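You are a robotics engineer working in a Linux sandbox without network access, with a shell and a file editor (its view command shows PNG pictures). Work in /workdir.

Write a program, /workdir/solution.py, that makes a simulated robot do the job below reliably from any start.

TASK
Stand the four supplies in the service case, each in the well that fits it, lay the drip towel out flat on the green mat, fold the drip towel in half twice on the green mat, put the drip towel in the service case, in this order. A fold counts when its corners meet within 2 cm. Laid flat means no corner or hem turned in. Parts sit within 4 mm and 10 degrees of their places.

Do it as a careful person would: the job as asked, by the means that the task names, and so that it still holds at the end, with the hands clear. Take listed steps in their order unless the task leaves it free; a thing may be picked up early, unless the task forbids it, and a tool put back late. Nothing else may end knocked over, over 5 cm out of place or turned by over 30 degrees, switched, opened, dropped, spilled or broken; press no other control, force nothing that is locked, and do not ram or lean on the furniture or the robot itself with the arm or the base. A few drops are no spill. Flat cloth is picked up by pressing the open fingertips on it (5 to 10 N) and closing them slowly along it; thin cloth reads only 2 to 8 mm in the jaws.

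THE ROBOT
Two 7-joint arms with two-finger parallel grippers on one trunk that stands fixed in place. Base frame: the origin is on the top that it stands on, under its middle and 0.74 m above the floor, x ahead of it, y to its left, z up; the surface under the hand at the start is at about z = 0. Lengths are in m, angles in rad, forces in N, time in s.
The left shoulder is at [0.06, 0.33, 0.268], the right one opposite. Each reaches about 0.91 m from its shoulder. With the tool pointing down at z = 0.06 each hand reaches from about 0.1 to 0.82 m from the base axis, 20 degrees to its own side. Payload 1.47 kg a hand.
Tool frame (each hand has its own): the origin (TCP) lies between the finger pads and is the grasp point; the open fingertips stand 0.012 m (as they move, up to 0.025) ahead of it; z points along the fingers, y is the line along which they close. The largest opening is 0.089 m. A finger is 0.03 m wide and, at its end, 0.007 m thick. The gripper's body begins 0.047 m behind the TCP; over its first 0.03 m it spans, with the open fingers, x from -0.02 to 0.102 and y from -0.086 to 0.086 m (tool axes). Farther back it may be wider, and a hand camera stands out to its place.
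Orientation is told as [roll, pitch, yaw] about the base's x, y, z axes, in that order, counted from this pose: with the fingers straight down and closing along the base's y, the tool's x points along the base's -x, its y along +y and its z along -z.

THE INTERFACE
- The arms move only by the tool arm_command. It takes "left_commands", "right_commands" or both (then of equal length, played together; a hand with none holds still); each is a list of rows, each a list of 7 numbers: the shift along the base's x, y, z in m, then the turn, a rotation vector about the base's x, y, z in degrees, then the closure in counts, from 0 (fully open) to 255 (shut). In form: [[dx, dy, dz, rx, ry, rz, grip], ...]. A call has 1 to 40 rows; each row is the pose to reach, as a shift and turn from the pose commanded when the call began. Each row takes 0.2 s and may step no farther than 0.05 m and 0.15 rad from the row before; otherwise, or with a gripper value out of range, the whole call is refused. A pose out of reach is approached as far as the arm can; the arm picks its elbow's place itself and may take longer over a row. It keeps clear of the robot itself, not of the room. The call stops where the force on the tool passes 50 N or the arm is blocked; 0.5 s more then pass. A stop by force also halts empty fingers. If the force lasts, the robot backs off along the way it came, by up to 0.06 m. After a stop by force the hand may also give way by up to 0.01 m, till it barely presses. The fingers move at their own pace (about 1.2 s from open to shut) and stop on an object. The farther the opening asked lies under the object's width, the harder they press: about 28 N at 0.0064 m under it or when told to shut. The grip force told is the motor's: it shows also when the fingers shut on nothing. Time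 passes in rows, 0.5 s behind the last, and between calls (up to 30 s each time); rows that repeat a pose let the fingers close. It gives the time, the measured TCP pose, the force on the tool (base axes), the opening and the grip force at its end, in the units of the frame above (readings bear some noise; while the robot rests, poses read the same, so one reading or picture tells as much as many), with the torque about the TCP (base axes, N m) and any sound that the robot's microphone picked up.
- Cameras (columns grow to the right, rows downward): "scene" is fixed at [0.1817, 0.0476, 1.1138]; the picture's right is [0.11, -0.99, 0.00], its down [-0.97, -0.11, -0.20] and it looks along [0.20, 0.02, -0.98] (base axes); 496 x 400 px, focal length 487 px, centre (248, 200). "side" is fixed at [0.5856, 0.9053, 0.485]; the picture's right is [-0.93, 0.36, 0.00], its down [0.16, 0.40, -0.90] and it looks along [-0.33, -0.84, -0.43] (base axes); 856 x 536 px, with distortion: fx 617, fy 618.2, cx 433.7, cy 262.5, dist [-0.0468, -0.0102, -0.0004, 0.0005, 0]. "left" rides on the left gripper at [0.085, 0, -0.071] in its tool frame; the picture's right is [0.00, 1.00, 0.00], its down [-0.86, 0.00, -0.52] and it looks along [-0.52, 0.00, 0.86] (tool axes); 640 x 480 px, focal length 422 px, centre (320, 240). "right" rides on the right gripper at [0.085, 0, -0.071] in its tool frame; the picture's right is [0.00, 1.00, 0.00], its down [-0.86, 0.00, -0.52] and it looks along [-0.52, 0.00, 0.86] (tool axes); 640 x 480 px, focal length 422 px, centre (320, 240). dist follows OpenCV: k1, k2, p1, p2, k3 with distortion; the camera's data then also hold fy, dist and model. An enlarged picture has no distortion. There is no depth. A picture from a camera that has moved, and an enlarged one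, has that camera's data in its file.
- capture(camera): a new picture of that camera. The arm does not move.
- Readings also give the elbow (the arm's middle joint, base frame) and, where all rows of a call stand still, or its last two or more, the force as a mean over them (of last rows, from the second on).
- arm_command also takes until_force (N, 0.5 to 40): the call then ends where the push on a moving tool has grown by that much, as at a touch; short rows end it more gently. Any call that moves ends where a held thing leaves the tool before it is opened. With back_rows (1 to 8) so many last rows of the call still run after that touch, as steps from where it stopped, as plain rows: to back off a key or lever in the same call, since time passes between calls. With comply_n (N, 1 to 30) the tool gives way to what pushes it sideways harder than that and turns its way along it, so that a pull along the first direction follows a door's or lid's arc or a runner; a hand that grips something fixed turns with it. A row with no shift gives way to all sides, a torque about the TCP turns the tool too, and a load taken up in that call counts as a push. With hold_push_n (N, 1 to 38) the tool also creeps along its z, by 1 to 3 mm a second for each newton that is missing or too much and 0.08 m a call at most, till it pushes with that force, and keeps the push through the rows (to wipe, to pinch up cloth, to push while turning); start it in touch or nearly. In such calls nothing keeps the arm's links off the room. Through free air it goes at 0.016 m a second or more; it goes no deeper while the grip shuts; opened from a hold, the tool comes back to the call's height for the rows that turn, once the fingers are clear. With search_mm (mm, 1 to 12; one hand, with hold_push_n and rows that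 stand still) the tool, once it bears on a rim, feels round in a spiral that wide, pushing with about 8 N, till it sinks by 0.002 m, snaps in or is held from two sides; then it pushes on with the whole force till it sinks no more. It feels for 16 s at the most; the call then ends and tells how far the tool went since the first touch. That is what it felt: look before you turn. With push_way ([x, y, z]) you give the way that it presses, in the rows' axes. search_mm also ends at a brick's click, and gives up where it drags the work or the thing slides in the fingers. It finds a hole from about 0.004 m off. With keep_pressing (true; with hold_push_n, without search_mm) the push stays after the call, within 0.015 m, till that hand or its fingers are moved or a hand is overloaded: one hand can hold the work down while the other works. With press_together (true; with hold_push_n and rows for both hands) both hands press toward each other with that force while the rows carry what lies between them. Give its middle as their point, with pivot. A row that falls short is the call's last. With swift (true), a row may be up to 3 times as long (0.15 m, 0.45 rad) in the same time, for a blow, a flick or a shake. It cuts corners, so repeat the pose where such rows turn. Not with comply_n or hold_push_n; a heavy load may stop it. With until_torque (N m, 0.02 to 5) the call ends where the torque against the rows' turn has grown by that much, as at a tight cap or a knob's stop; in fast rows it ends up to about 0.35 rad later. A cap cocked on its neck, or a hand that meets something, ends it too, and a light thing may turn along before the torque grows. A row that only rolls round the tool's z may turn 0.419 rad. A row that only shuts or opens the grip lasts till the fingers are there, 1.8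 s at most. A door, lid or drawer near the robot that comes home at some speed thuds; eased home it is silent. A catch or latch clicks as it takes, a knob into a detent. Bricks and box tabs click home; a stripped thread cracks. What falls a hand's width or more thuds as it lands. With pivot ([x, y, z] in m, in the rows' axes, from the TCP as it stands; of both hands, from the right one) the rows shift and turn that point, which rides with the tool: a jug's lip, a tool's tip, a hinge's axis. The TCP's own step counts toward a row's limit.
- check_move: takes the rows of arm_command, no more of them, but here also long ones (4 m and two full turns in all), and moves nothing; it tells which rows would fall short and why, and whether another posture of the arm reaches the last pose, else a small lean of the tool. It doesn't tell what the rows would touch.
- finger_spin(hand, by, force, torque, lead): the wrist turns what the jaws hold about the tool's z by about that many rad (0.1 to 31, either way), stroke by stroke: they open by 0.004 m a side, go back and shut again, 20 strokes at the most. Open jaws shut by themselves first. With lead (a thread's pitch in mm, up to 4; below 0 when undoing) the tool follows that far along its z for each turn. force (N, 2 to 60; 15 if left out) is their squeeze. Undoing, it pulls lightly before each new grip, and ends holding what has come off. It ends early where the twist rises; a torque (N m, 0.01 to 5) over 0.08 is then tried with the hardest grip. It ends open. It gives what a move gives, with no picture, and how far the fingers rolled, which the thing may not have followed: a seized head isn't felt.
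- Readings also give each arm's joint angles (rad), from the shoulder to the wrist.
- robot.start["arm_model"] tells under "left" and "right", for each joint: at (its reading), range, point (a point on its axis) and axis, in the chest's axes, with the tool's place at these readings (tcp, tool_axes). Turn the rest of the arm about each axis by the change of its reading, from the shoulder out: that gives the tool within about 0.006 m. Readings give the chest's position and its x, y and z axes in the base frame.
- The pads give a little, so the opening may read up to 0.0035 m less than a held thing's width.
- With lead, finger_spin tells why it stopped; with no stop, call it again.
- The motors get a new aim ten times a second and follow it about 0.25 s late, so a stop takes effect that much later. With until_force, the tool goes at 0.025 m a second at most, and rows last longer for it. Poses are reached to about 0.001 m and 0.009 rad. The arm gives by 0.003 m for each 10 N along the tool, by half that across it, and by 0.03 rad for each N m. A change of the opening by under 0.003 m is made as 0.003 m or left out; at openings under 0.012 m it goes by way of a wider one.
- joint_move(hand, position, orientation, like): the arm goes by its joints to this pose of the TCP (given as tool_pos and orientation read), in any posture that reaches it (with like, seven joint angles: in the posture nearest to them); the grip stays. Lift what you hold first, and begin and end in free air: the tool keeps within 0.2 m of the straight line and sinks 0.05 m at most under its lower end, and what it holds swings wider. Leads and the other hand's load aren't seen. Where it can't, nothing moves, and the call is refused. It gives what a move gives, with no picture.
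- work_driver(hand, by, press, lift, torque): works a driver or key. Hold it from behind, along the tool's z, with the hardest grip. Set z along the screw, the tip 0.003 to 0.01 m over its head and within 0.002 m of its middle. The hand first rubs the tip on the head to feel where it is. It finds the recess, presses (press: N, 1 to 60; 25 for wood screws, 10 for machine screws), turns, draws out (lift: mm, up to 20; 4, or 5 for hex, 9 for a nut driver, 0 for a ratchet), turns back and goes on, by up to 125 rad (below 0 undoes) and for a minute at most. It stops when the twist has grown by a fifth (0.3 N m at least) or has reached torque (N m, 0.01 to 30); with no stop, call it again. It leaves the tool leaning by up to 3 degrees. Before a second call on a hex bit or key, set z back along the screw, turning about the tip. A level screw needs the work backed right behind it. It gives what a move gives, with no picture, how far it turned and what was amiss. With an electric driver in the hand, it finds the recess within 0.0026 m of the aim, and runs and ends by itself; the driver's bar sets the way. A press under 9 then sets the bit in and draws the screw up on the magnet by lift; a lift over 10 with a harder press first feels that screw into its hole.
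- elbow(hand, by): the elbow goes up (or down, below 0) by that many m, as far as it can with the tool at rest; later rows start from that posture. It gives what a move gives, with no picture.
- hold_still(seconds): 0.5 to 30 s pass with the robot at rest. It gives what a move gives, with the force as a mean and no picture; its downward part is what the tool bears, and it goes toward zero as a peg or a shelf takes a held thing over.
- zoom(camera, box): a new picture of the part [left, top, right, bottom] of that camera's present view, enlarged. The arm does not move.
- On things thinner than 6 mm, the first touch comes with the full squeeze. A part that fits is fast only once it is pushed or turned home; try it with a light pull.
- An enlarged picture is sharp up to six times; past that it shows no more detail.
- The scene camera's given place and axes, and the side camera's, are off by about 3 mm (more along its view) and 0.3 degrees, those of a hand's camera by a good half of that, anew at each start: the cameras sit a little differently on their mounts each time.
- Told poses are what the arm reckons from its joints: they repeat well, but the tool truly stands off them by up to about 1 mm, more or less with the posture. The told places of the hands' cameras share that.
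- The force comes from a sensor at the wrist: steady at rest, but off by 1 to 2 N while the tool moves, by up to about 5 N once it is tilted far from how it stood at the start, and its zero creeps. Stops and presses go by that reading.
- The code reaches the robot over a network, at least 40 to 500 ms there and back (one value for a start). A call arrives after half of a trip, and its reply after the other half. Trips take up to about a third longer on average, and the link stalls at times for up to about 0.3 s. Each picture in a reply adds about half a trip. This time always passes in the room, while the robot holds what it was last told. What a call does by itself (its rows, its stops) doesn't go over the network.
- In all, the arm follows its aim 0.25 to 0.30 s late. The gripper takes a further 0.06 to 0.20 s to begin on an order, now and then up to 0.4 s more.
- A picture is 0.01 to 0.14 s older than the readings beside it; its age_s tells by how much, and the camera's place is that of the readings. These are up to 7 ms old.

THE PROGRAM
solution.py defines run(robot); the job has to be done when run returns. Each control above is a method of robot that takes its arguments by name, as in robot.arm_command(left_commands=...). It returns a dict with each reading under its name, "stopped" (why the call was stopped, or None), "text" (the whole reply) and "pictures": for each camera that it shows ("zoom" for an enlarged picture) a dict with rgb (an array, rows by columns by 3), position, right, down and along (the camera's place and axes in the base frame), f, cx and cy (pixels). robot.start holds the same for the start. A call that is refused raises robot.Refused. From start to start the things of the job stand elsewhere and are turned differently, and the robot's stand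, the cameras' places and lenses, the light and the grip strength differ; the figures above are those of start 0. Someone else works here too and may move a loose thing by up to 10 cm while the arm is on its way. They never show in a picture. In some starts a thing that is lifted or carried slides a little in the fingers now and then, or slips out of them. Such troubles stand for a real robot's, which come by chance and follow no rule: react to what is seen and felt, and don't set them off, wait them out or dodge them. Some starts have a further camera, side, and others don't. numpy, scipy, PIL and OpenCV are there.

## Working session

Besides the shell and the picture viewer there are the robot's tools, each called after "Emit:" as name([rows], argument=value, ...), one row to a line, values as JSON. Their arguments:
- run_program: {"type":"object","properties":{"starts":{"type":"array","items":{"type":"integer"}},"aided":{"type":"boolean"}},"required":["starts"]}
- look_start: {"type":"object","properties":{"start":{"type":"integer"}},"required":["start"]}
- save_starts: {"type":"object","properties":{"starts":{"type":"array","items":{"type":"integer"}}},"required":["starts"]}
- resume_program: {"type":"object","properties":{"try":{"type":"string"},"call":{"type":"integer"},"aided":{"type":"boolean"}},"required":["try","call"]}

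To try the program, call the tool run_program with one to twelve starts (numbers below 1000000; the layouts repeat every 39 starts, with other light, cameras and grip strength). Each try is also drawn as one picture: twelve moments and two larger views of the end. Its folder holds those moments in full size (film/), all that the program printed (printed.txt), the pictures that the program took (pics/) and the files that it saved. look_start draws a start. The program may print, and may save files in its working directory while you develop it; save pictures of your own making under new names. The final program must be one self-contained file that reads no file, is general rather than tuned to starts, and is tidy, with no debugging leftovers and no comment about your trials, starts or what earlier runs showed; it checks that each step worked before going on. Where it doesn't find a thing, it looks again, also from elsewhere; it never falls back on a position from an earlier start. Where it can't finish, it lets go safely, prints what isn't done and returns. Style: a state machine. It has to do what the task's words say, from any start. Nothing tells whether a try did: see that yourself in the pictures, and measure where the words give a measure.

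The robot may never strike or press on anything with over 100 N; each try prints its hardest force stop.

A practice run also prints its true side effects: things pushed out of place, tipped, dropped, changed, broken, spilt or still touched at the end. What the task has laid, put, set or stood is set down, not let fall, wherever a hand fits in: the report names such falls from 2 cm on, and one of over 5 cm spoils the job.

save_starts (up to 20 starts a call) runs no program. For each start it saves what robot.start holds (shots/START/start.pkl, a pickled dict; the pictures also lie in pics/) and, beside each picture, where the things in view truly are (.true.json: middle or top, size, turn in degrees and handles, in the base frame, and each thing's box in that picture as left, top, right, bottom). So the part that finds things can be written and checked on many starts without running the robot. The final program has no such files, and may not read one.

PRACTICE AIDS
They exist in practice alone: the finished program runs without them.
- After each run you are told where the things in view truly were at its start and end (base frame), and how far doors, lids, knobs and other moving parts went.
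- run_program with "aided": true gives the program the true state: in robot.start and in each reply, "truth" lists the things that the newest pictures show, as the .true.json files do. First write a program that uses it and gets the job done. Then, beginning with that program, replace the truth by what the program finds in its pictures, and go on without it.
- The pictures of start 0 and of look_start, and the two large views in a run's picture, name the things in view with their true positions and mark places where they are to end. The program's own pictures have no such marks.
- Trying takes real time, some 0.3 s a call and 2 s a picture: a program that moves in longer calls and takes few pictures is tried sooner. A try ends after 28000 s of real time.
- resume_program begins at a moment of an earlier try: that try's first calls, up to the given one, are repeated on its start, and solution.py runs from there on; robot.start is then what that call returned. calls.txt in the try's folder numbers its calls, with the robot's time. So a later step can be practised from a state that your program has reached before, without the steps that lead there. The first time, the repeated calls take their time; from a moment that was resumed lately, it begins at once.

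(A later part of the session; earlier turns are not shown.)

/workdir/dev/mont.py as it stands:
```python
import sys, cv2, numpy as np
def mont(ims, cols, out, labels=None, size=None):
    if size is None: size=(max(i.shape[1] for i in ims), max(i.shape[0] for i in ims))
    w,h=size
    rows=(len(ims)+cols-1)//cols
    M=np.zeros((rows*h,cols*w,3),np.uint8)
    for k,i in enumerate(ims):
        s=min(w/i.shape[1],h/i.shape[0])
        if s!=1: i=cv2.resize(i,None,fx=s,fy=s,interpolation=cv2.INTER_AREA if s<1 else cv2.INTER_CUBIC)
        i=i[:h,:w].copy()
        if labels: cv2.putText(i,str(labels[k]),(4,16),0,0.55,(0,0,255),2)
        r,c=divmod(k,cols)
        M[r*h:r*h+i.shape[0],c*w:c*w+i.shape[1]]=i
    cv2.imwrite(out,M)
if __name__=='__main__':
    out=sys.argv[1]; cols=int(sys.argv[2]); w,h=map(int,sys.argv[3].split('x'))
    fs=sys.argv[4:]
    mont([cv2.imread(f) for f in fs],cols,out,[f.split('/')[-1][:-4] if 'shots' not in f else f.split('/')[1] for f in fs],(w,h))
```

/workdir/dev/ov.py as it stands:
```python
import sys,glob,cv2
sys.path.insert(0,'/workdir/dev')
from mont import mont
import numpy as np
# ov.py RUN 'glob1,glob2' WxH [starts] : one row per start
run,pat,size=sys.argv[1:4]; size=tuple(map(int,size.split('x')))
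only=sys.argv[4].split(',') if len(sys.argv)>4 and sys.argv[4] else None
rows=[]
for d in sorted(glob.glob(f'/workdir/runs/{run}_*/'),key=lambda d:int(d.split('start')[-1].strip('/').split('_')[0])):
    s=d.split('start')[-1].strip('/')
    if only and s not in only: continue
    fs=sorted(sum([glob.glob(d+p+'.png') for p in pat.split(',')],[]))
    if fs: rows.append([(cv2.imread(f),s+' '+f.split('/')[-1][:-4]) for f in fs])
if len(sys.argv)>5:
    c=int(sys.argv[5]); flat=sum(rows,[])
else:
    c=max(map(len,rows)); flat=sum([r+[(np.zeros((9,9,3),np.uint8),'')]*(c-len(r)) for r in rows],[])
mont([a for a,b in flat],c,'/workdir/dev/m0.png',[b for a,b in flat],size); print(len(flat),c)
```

```bash
cd /workdir; python3 dev/ov.py 040 'x*_z[ps]_*' 400x308 "272218,578296,329875,489037" 4
```

```text
16 4
```

View /workdir/dev/m0.png

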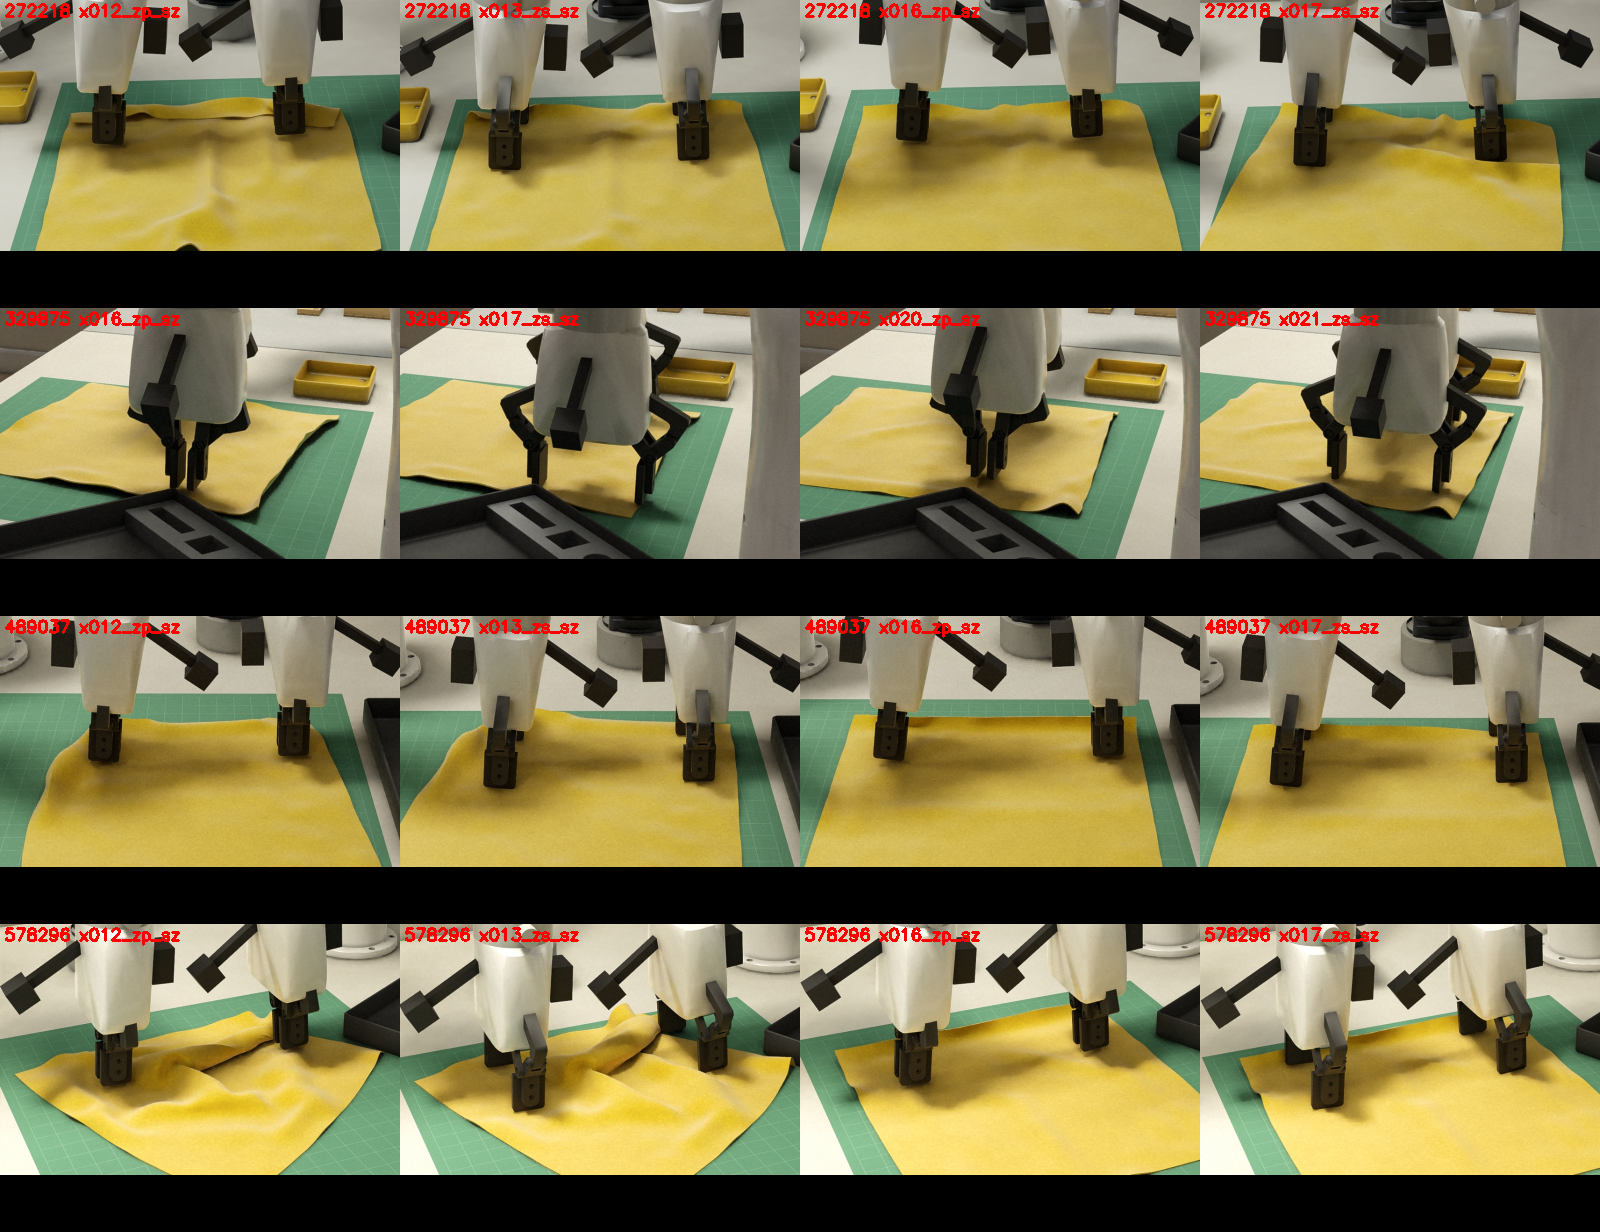

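```bash
cd /workdir; ls; wc -l src/*; cat mk.sh; cat src/g_towel.py
```

```text
__pycache__
dev
mk.sh
pics
runs
shots
solution.py
src
start0
  127 src/a_geometry.py
  159 src/b_arm.py
  253 src/c_body.py
  298 src/d_vision.py
  174 src/e_models.py
  344 src/f_supplies.py
  482 src/g_towel.py
  169 src/h_job.py
 2006 total
#!/bin/bash
# mk.sh EXP : dev build;  mk.sh : final build
cd /workdir
if [ -n "$1" ]; then cat src/[a-z]_*.py dev/harness.py dev/$1.py > solution.py
else cat src/[a-z]_*.py | grep -v '^\s*dbg(' > solution.py; fi
cat src/[a-z]_*.py dev/harness.py > dev/core.py
python3 -m py_compile solution.py && wc -l solution.py

# ---------------------------------------------------------------- the towel's shape

TOWEL = 0.313                     # side of the towel
STRIP_SIZE = vec(0.159, 0.316)    # the towel folded once, and twice
FOLDED_SIZE = vec(0.16, 0.16)
SCRAP_TRAY = vec(0.095, 0.103)    # a tray of the towel's colour
CORNER_BERTH = 0.058              # pinches keep this far from the corners, which would stay creased
NARROWEST_HOLD = 0.112            # least distance between the two hands
WIDEST_HOLD = 0.215
WIDEST_SWING = np.radians(125)    # turned farther, the arms would cross
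FLIP_COST = 0.15
HEM_INSET = 0.013
HEM_OPENING = 0.044


class Pinch(NamedTuple):
    """Where to take the cloth, the line along which the fingers close, and their opening."""
    point: np.ndarray
    way: np.ndarray
    opening: float
    splay: float = 0.0            # extra lean of the wrist away from the other hand
    rake: float = 0.0             # more of that, only while the cloth is taken
    slack: float = 0.003          # the hand then comes this much nearer, as taut cloth pulls out of the grip

    def yaws(self):
        return [heading(self.way) + sense * np.pi / 2 for sense in (1, -1)]


class Hold(NamedTuple):
    """Pinches for both hands, and how they swing round to lay the towel, perhaps on its other face."""
    cost: float
    pinches: tuple
    swing: float
    flips: bool
    one_hem: bool


class Shape:
    """The towel as it lies, with places along its rim and how unlike a bare hem each is."""
    STRIDE = 4

    def __init__(self, outline, relief):
        self.outline, self.relief = outline, relief
        points, stride = outline.points, self.STRIDE
        self.points = ndimage.uniform_filter1d(points, 4 * stride + 1, axis=0, mode="wrap")[::stride]
        chords = np.roll(points, -2 * stride, 0) - np.roll(points, 2 * stride, 0)
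        self.inward = np.array([perp(unit(chord)) for chord in chords[::stride]])
        heights = relief(self.points[:, None] + vec(0.008, 0.015, 0.025, 0.035, 0.045)[:, None] * self.inward[:, None])
        excess = np.clip(heights - 0.0032, 0, 0.012) / 0.004
        self.thickness = ndimage.uniform_filter1d(excess @ vec(0.3, 0.3, 0.2, 0.15, 0.05), 3, mode="wrap")
        tips = np.array([corner.point for corner in outline.corners if corner.angle < 2.0] + [vec(9, 9)])
        berth = np.linalg.norm(self.points[:, None] - tips, axis=2).min(1)
        bend = np.abs(outline.bends(0.016))[::stride]
        self.costs = (self.thickness + np.clip((CORNER_BERTH - berth) / 0.012, 0, None) ** 2
                      + 4 * np.clip(bend - 0.2, 0, None) ** 2)

    def pinch(self, index):
        return Pinch(self.points[index] + HEM_INSET * self.inward[index], self.inward[index], HEM_OPENING)

    def single_pinches(self):
        """Pinches on the rim that lie apart, the best first."""
        chosen = []
        for index in np.argsort(self.costs):
            if all(norm(self.points[index] - self.points[other]) > 0.04 for other in chosen):
                chosen.append(index)
                yield self.pinch(index)

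    def holds(self, facing):
        """Unlike pairs of pinches by which to hang the towel and lay it toward `facing`, the best first."""
        count, found, chosen = len(self.points), [], []
        sites = np.flatnonzero(self.costs < 2.5)
        for i, j in itertools.permutations(sites, 2):
            span, steps = norm(self.points[j] - self.points[i]), (j - i) % count
            if not (NARROWEST_HOLD < span < WIDEST_HOLD and steps < count / 2):
                continue
            between = np.arange(i, i + steps) % count
            inward = perp(unit(self.points[j] - self.points[i]))
            bow = np.abs((self.points[between] - self.points[i]) @ inward).max()
            cost = self.costs[i] + self.costs[j] + self.thickness[between].mean() + 10 * max(0, 0.195 - span)
            cost += np.clip((bow - 0.012) / 0.015, 0, 1.5)
            for flips in (False, True):
                swing = wrap(facing - heading(inward) + flips * np.pi)
                if abs(swing) < WIDEST_SWING:
                    found.append((cost + 0.15 * swing ** 2 + FLIP_COST * flips, i, j, swing, flips, bow < 0.02))
        for cost, i, j, swing, flips, one_hem in sorted(found):
            key = np.r_[self.points[i], self.points[j], flips]
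            if all(np.abs(key - other).max() > 0.028 for other in chosen):
                chosen.append(key)
                yield Hold(cost, (self.pinch(i), self.pinch(j)), swing, flips, one_hem)

    def middle_pinch(self, across, sense, inset, opening):
        """A pinch midway along one of the two sides that run along `across`.

        What the side lacks of the towel's length is taken to lie in its bumps.
        """
        centre, outward = self.outline.box.centre, sense * perp(across)
        a, b = ((self.outline.points - centre) @ np.array([across, outward]).T).T
        side = np.median(b[(b > 0) & (np.abs(a) < 0.025)])
        band = np.abs(b - side + 0.028) < 0.014
        low, high = np.median(a[band & (a < 0)]), np.median(a[band & (a > 0)])
        line = centre + np.linspace(low + 0.008, high - 0.008, 60)[:, None] * across + (side - 0.028) * outward
        heights = self.relief(line)
        bumps = np.clip(heights - np.median(heights) - 0.001, 0, 0.012).reshape(2, -1) ** 2
        share = (bumps[1].sum() - bumps[0].sum()) / (bumps.sum() + 2e-5)
        lack = TOWEL - (high - low)
        middle = (low + high) / 2 + (share * lack / 2 if 0 < lack < 0.04 else 0.0)
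        dbg('middle', round(high - low, 4), round(share, 2))
        return Pinch(centre + middle * across + (side - inset) * outward, across, opening)


# ---------------------------------------------------------------- handling the towel

PINCH_FORCE = 7.0
HOVER = 0.13
TOUCH = 0.031                     # tool height at which half-open fingertips are just off the table
DOUBLE_LOOP = (0.0031, 0.0075)    # a loop of doubled cloth reads this in the jaws; a bunch reads more
LIFTED = 0.075
LAID = 0.046                      # tool height at which held cloth is let go
NEAREST_LAY = 0.24                # least x at which the hands lay cloth down
PAST_EDGE = 0.27                  # this far ahead of the mat's middle, cloth hangs clear of the table
TRAIL = 0.07                      # towed cloth turns like a trailer of this length
OVER_WALL = 0.088                 # tool height at which towed cloth crosses the case's wall


V = dict(pin=0.045, force=3.0, h=0.04, stretch=0.0, iron=False)


class Stage(NamedTuple):
    """A waypoint of held cloth: the hold's middle, the share of its swing done, the wrists' lean, the hands' spread."""
    middle: np.ndarray
    height: float
    share: float = 1.0
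    lean: np.ndarray = vec(0, 0)
    stretch: float = 0.0


def tips(point, height, yaw, lean):
    """The tool pose whose fingertips are over the point."""
    return tool(at(point + 0.02 * lean, height), yaw, lean)


def pinning(pose, way, openings):
    """The pose, and the poses that keep the rear fingertip in its place while the other one opens along `way`."""
    sense = np.sign(pose.R[:2, 1] @ way)
    return [pose] + [pose.shifted(pose.R @ vec(0, sense * (opening - openings[0]) / 2,
                                               finger_reach(openings[0]) - finger_reach(opening))) for opening in openings]


def hoist(middle, target, top, lean=vec(0, 0)):
    """Stages that lift the cloth and swing it round on the way to hang over `target`."""
    return [Stage(middle, 0.19, 0.0)] + [
        Stage(middle + share * (target - middle), min(top, 0.19 + 0.45 * share), share, share * lean)
        for share in np.linspace(0.2, 1, 5)]


def draw_down(start, end, depth, height=LAID, lead=0.0, stretch=0.0):
    """Stages that draw cloth hanging `depth` deep from over `start` down to `end`; the wrists lead by an angle."""
    way = unit(end - start)
    return [Stage(start + 0.65 * (end - start), height + 0.2 * depth, 1, min(max(lead, 0), 0.6) * way),
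            Stage(start + 0.93 * (end - start), height + 0.01, 1, lead * way), Stage(end, height, 1, lead * way, stretch)]


def tow(start, outward, tray, way):
    """Stages that tow cloth round a bend and over a wall into the tray; each share is the cloth's turn in rad."""
    gate, end = tray.centre - 0.16 * way, tray.centre + 0.068 * way
    pull = 0.45 * norm(gate - start)
    bend = BPoly(np.array([start, start + pull * outward, gate - pull * way, gate])[:, None], (0, 1))
    points = np.vstack([bend(np.linspace(0, 1, 25)[1:]), np.linspace(gate, end, 16)[1:]])
    stages, tail = [], start - TRAIL * outward
    for point in points:
        tail = point - TRAIL * unit(point - tail)
        height = np.interp(norm(point - end), (0, 0.04, 0.13, 0.22, 0.3), (0.04, 0.05, OVER_WALL, OVER_WALL, 0.065))
        stages.append(Stage(point, height, wrap(heading(point - tail) - heading(outward))))
    return stages[2::3]


class TowelWork:
    """Looks at the towel and handles it."""

    def __init__(self, body):
        self.body = body
        self.mat = None
        self.scrap_tray = None

    def watch(self, centre):
        """The hands step aside and look at the table round `centre`."""
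        body = self.body
        for hand in sorted(HANDS, key=lambda h: -SIDE[h] * (body.pose(h).p[1] - centre[1])):
            side = SIDE[hand]
            eyes = [vec(0.4, centre[1] + side * out, 0.5) for out in (0.18, 0.28, 0.38, 0.48, 0.1)]
            body.go_to(hand, [camera_pose(eye, at(centre, 0) + vec(0, side * 0.03, 0), vec(0, -side))
                              for eye in eyes])
        if min(body.opening(hand) for hand in HANDS) < 0.085:
            body.grip(HANDS, 0)
        return body.pictures(HANDS)

    def step_aside(self, hand):
        side, place = SIDE[hand], vec(0.42, SIDE[hand] * 0.52, 0.36)
        if norm(self.body.pose(hand).p - place) > 0.01:
            self.body.go_to(hand, [tool(place, side * yaw, vec(-0.3, side * 0.3)) for yaw in (1.6, 2.4)])

    def align_cameras(self, overview):
        """Looks at the mat from several sides with each hand, to learn just how the cameras sit."""
        body = self.body
        centre = find_mat([overview]).centre
        body.keep_near(centre)
        looks = {hand: [view] for hand, view in zip(HANDS, self.watch(centre))}
        for hand, side in SIDE.items():
            self.step_aside(OTHER[hand])
            for eye, aim, tops in (((0.06, 0.03, 0.44), (0.0, -0.03), ((0, 1), (0.5, 1), (1, 0.5))),
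                                   ((0.07, 0.0, 0.31), (0.07, 0.0), ((1, 0), (1, 0.4), (-1, 0)))):
                mirror = vec(1, side, 1)
                body.go_to(hand, [camera_pose(at(centre, 0) + mirror * eye, at(centre + mirror[:2] * aim, 0),
                                              mirror[:2] * top) for top in tops])
                looks[hand].append(body.picture(hand))
        body.mounts, self.mat = calibrate(looks, find_mat([looks[hand][0] for hand in HANDS]))

    def outline(self, views):
        patch, seen = colour_map(views, yellow, 0.003)
        cells = map_points(0)[..., :2]
        patch &= self.mat.local(cells)[..., 0] < self.mat.size[0] / 2 + 0.035
        patch = ndimage.binary_fill_holes(patch)
        score, tray = find_box(patch, SCRAP_TRAY)
        if score > 0.68 and self.mat.beyond(tray.centre) > 0.03:
            self.scrap_tray = tray
            self.body.obstacles["scrap tray"] = tray.wall_balls(0.025)
        if self.scrap_tray:
            patch &= self.scrap_tray.beyond(cells) > 0.01
        patch = patch.astype(np.uint8)
        core = largest_blob(cv2.morphologyEx(patch, cv2.MORPH_OPEN, disc(0.01)))
        if core.sum() * MAP_CELL ** 2 < 0.012:
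            raise Setback("the towel is not in view")
        blob = largest_blob(patch & cv2.dilate(core, disc(0.022)))
        dbg('survey', views)
        return Outline(blob), seen[cv2.dilate(blob, disc(0.005)) > 0].all()

    def find_towel(self, centre):
        for _ in range(3):
            views = self.watch(centre)
            outline, whole = self.outline(views)
            if whole:
                break
            centre = outline.centre
        return Shape(outline, Relief(views, self.mat, outline.points))

    def lane(self):
        """How far left of the mat's middle to lay the open towel: clear of the case, and where both hands reach."""
        half = self.mat.size[1] / 2
        room = min(half, self.mat.local(self.body.obstacles["case"][:, :2])[:, 1].min() - 0.015)
        spare = max(0.0, (room + half - TOWEL) / 2 - 0.02)
        return np.clip(-self.mat.centre[1], (room - half) / 2 - spare, (room - half) / 2 + spare)

    def carry_paths(self, pinches, stages, swing, eases=(0.5, 1.0)):
        """For each hand, the ways to come down on its pinch, carry it through the stages, and leave."""
        middle = np.mean([pinch.point for pinch in pinches.values()], axis=0)
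        choices = {hand: [] for hand in pinches}
        for hand, pinch in pinches.items():
            span, elbow_room = norm(pinch.point - middle), self.body.arms[hand].elbow_room
            splay = pinch.splay + (np.clip(6 * (0.1 - span), 0, 0.26) if span else 0.0)
            narrow = splay > 0.1
            for ease, yaw in itertools.product(eases, pinch.yaws()):
                lean = (splay + pinch.rake) * unit(pinch.point - middle) + (not narrow) * ease * elbow_room(pinch.point)
                most = 0.28 + pinch.splay + pinch.rake
                lean = np.clip(lean @ perp(pinch.way), -most, most) * perp(pinch.way)
                path = [tips(pinch.point, z, yaw, lean) for z in (HOVER, TOUCH + 0.015 * norm(lean), LIFTED)]
                for stage in stages:
                    out = along(heading(pinch.point - middle) + stage.share * swing)
                    point = stage.middle + max(span - pinch.slack + stage.stretch, 0) * out
                    room = ease * elbow_room(point)
                    room = 2 * (room @ perp(out)) * perp(out) if narrow else room
                    lean = stage.lean + (splay + (1 - stage.share) * pinch.rake) * out + room
                    path.append(tips(point, stage.height, yaw + stage.share * swing, lean))
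                back = path[-1].shifted(-0.035 * path[-1].R[:, 2])
                choices[hand].append(path + [back, back.at_height(HOVER)])
        return choices

    def lay_stages(self, middle, depth, end, slant=0.0, lean=0.59, **landing):
        """Stages that hang the towel past the table's edge and draw it in, till the hold is at `end`.

        Its hem thus slides up over the edge, and no corner lands on its tip and tucks under.
        """
        end = max(end[0], NEAREST_LAY - self.mat.centre[0]), end[1]
        far = self.mat.place(PAST_EDGE, end[1] + np.tan(slant) * (PAST_EDGE - end[0]))
        top, lean = depth + 0.045, -lean * along(self.mat.angle)
        return (hoist(middle, far, top, lean) + [Stage(far, top - 0.075, 1, lean)]
                + draw_down(far, self.mat.place(*end), depth, **landing))

    def plan_lay(self, pinches, swing, depth, end, slant=0.0, **landing):
        stages = self.lay_stages((pinches[0].point + pinches[1].point) / 2, depth, end, slant, **landing)
        leftward = perp(along(self.mat.angle - swing))
        pinches = dict(zip(HANDS, sorted(pinches, key=lambda pinch: -pinch.point @ leftward)))
        return self.body.plan(self.carry_paths(pinches, stages, wrap(swing + slant))), pinches

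    def pinch_up(self, plan, pinches):
        """Presses the fingertips on the cloth, closes them, and lifts it a little."""
        body, grip = self.body, closure(max(pinch.opening for pinch in pinches.values()))
        body.grips.update(dict.fromkeys(pinches, grip))
        body.move(plan.leg(1, 2, pinches), 0.025)
        body.grip(pinches, *[grip] * 4, SHUT, SHUT, hold_push_n=PINCH_FORCE)
        body.haul(plan.leg(2, 3, pinches), 0.025)
        dbg('pinched', list(pinches))
        self.check_hold(pinches)

    def check_hold(self, hands):
        if min(self.body.opening(hand) for hand in hands) < 0.0007:
            raise Setback("the towel is not in the fingers")

    def bring(self, plan):
        """Takes the pinched cloth through the air and draws it down."""
        self.body.haul(plan.leg(2, -6))
        dbg('hung', list(plan.paths))
        self.body.haul(plan.leg(-6, -2), 0.03)

    def let_go(self, plan):
        dbg('letgo', list(plan.paths))
        self.body.grip(plan.paths, closure(0.03))
        self.body.run(plan.leg(-2, None), 0.025)

    def turn_out(self):
        """Strokes out the hem that the hands have just laid; in each, one finger pins the cloth and the other sweeps."""
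        body, way = self.body, along(self.mat.angle)
        choices = {}
        for hand in HANDS:
            pin = body.pose(hand).p[:2] + V['pin'] * way
            lean = np.clip(body.arms[hand].elbow_room(pin) @ perp(way), -0.28, 0.28) * perp(way)
            choices[hand] = [[tips(pin - run * way, z, yaw, lean + tilt * way) for run, z in
                              ((0, HOVER), (0, TOUCH + 0.002 + 0.015 * norm(lean)), (0.044, 0.02), (0.044, HOVER))]
                             for tilt in (0.0, 0.12) for yaw in Pinch(pin, way, 0).yaws()]
        body.enter(plan := body.plan(choices, bias=0.5))
        body.grips.update(dict.fromkeys(HANDS, closure(0.008)))
        body.move(plan.leg(1, 2), 0.025)
        dbg('pinned')
        openings = [0.008] * 4 + list(np.linspace(0.008, FULL_OPENING, 11)) + [FULL_OPENING]
        rows = {hand: pinning(body.pose(hand), -way, openings) for hand in HANDS}
        body.command(rows, [closure(opening) for opening in openings], hold_push_n=V['force'])
        dbg('swept')
        body.move({hand: [body.pose(hand).at_height(HOVER)] for hand in HANDS}, 0.03)

    def carry(self, plan, pinches):
        self.body.enter(plan)
        self.pinch_up(plan, pinches)
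        self.bring(plan)
        self.let_go(plan)

    def draw_out(self, shape):
        """Hangs the towel from one hand and draws it onto the mat, so that a corner trails behind."""
        for pinch, hand in itertools.product(itertools.islice(shape.single_pinches(), 5), HANDS[::-1]):
            if SIDE[hand] * pinch.point[1] < -0.2:
                continue
            self.step_aside(OTHER[hand])
            paths = []
            for slant, left in ((0.42, -0.08), (0.2, -0.02), (-0.42, 0.05), (0.2, -0.1)):
                stages = self.lay_stages(pinch.point, 0.35, (-0.13, self.lane() + left), slant, 0.75)
                swing = wrap(self.mat.angle + slant - heading(pinch.way))
                paths += self.carry_paths({hand: pinch}, stages, swing)[hand]
            plan = self.body.plan({hand: paths}, bias=0.25)
            if plan is not NO_PLAN:
                dbg('act draw', [pinch])
                return self.carry(plan, {hand: pinch})
        raise Setback("neither hand reaches the towel")

    def spread(self, shape, worst):
        """Hangs the towel from both hands and lays it on the mat; returns the hold, if one is good enough."""
        lane = self.lane()
        for hold in itertools.islice(shape.holds(self.mat.angle), 10):
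            if hold.cost > worst:
                break
            middle = (hold.pinches[0].point + hold.pinches[1].point) / 2
            aside = 0.6 * (middle - shape.outline.centre) @ perp(along(self.mat.angle - hold.swing))
            ends = ([((-0.115, lane + np.clip(aside, -0.04, 0.04)), 0.0)] if hold.one_hem
                    else [((-0.11, lane - 0.06), 0.35), ((-0.1, lane + 0.01), 0.0)])
            splays = (0.0, 0.2) if norm(middle - hold.pinches[0].point) > 0.075 else (0.0,)
            plan, pinches = handiest(
                self.plan_lay([pinch._replace(splay=splay) for pinch in hold.pinches], hold.swing, TOWEL, *end,
                              height=V['h'], stretch=V['stretch']) for splay in splays for end in ends)
            dbg('spread plan', round(hold.cost, 2), 'FT'[int(hold.one_hem)] + 'nf'[hold.flips], round(np.degrees(hold.swing)), round(plan.cost, 1))
            if plan is not NO_PLAN:
                dbg('act spread', pinches.values())
                self.carry(plan, pinches)
                if hold.one_hem and (hold.flips or V['iron']):
                    self.turn_out()
                return hold
        return None

    def fold_once(self, shape):
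        """Lifts the flat towel by its middle line and lays it doubled, the fold toward the robot.

        Far to the right it is laid nearer and a little turned, so that both hands reach it for the next fold.
        """
        angle, lane = shape.outline.box.angle, self.lane()
        remote = max(0.0, -0.12 - self.mat.place(0.0, lane)[1])
        pinches = [shape.middle_pinch(along(angle), sense, 0.022, 0.034) for sense in (1, -1)]
        plan, pinches = handiest(
            self.plan_lay(pinches, self.mat.angle - angle, TOWEL / 2, (-0.06 - 0.35 * remote, lane + 0.13 * remote + left),
                          -1.6 * remote, height=0.035) for left in (0.0, -0.02, 0.02))
        dbg('act fold', pinches.values())
        self.carry(plan, pinches)

    def fold_again(self, shape):
        """Lifts the doubled towel by its middle line and lays it down in four layers.

        The hand on the first fold raises a ridge in both layers; the other hand closes on that ridge.
        The wrists lead as it is laid, since a sharp bend at the fingers would shift the layers.
        """
        body, angle = self.body, shape.outline.box.angle
        near = shape.middle_pinch(perp(along(angle)), 1, 0.012, 0.034)._replace(slack=-0.002)
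        far = shape.middle_pinch(perp(along(angle)), -1, 0.028, 0.05)._replace(slack=-0.002, rake=0.17)

        def lays(lead):
            for left, sense in itertools.product((0.0, 0.06, -0.06, 0.03, 0.09), (1, -1)):
                yield self.plan_lay([near, far], self.mat.angle - angle + sense * np.pi / 2, TOWEL / 2, (0.035, left),
                                    height=0.04, lead=lead)

        plan, pinches = handiest((handiest(lays(lead), 5.5) for lead in (0.7, 0.5)), 10.0)
        dbg('act fold2', pinches.values())
        first, second = sorted(HANDS, key=lambda hand: pinches[hand].point[0])
        body.enter(plan)
        self.pinch_up(plan, {first: pinches[first]})
        if not self.holds_all_layers(first):
            body.run(plan.leg(1, 2, [first]), 0.025)
            self.pinch_up(plan, {first: pinches[first]})
        for lift, opening, press in ((0.0, 0.05, {}), (0.025, 0.05, {}), (0.0, 0.044, {"hold_push_n": 4.0})):
            if lift:
                body.haul({first: [body.pose(first).raised(lift)]}, 0.025)
            body.grip([second], closure(opening))
            body.haul(plan.leg(1, 2, [second]), 0.025)
            dbg('ridge', [second])
            body.grip([second], *[closure(opening)] * 3 * len(press), SHUT, **press)
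            dbg('pinched', [second])
            if self.holds_all_layers(second):
                break
        if not all(self.holds_all_layers(hand) for hand in HANDS):
            raise Setback("the fingers did not catch both layers cleanly")
        self.bring(plan)
        self.let_go(plan)

    def holds_all_layers(self, hand):
        return DOUBLE_LOOP[0] < self.body.opening(hand) < DOUBLE_LOOP[1]

    def stow(self, shape, tray, inset):
        """Takes the folded towel by its last fold and tows it in over a wall of the compartment."""
        body, inward = self.body, along(shape.outline.box.angle)
        pinch = Pinch(shape.middle_pinch(perp(inward), 1, inset, 0.0).point, inward, inset + 0.014)
        ways = sorted((along(tray.angle + quarter * np.pi / 2) for quarter in (0, 2, -1)),
                      key=lambda way: -way @ along(self.mat.angle + 1.8))
        self.step_aside("right")
        aside, tilt = at(-inward * pinch.opening / 2, 0), turn(-0.1 * at(perp(inward), 0))
        paths = [[Pose(pose.p + aside, tilt @ pose.R) for pose in path[:2]] + path[2:] for way in ways[:2] for path in
                 self.carry_paths({"left": pinch}, tow(pinch.point, -inward, tray, way), 1.0, (0, 0.5, 1))["left"]]
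        walls = body.obstacles.pop("case")
        plan = body.plan({"left": paths}, bias=0.3)
        body.obstacles["case"] = walls
        dbg('act stow', [pinch])
        body.enter(plan)
        body.grips["left"] = closure(pinch.opening)
        body.move(plan.leg(1, 2), 0.025)
        self.scoop(pinch)
        dbg('pinched', ['left'])
        if self.holds_all_layers("left"):
            body.haul(plan.leg(2, 3), 0.025)
        if not self.holds_all_layers("left"):
            raise Setback("the fingers did not catch all layers cleanly")
        body.haul(plan.leg(3, -2), 0.03)
        self.let_go(plan)

    def scoop(self, pinch):
        """Closes the left hand on a folded edge; it follows its fingers, so the one on the cloth pins all layers."""
        body = self.body
        openings = [pinch.opening] * 4 + list(np.linspace(pinch.opening, 0.014, 7)) + [0.0] * 3
        rows = [body.pose("left").shifted(at(pinch.way * (pinch.opening - opening) / 2, 0)) for opening in openings]
        body.command({"left": rows[:1] + rows}, [closure(opening) for opening in openings], hold_push_n=6.0)

    def lies_in(self, tray):
        """Looks down on the compartment, and tells if the towel lies folded within its walls."""
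        aim = at(tray.centre, 0)
        self.body.go_to("left", [camera_pose(aim + vec(ahead, 0, 0.42), aim, vec(x, y))
                                 for ahead in (0.03, 0.09) for y in (-1, 1) for x in (0, -0.5, 0.5)])
        self.body.grip(["left"], 0)
        outline, whole = self.outline([self.body.picture("left")])
        dbg('lies in', whole, tray.beyond(outline.points).max(), outline.box.size, outline.area / TOWEL ** 2)
        return whole and tray.beyond(outline.points).max() < 0.007 and outline.fills(FOLDED_SIZE, 0.012, 0.018, 0.025)
```

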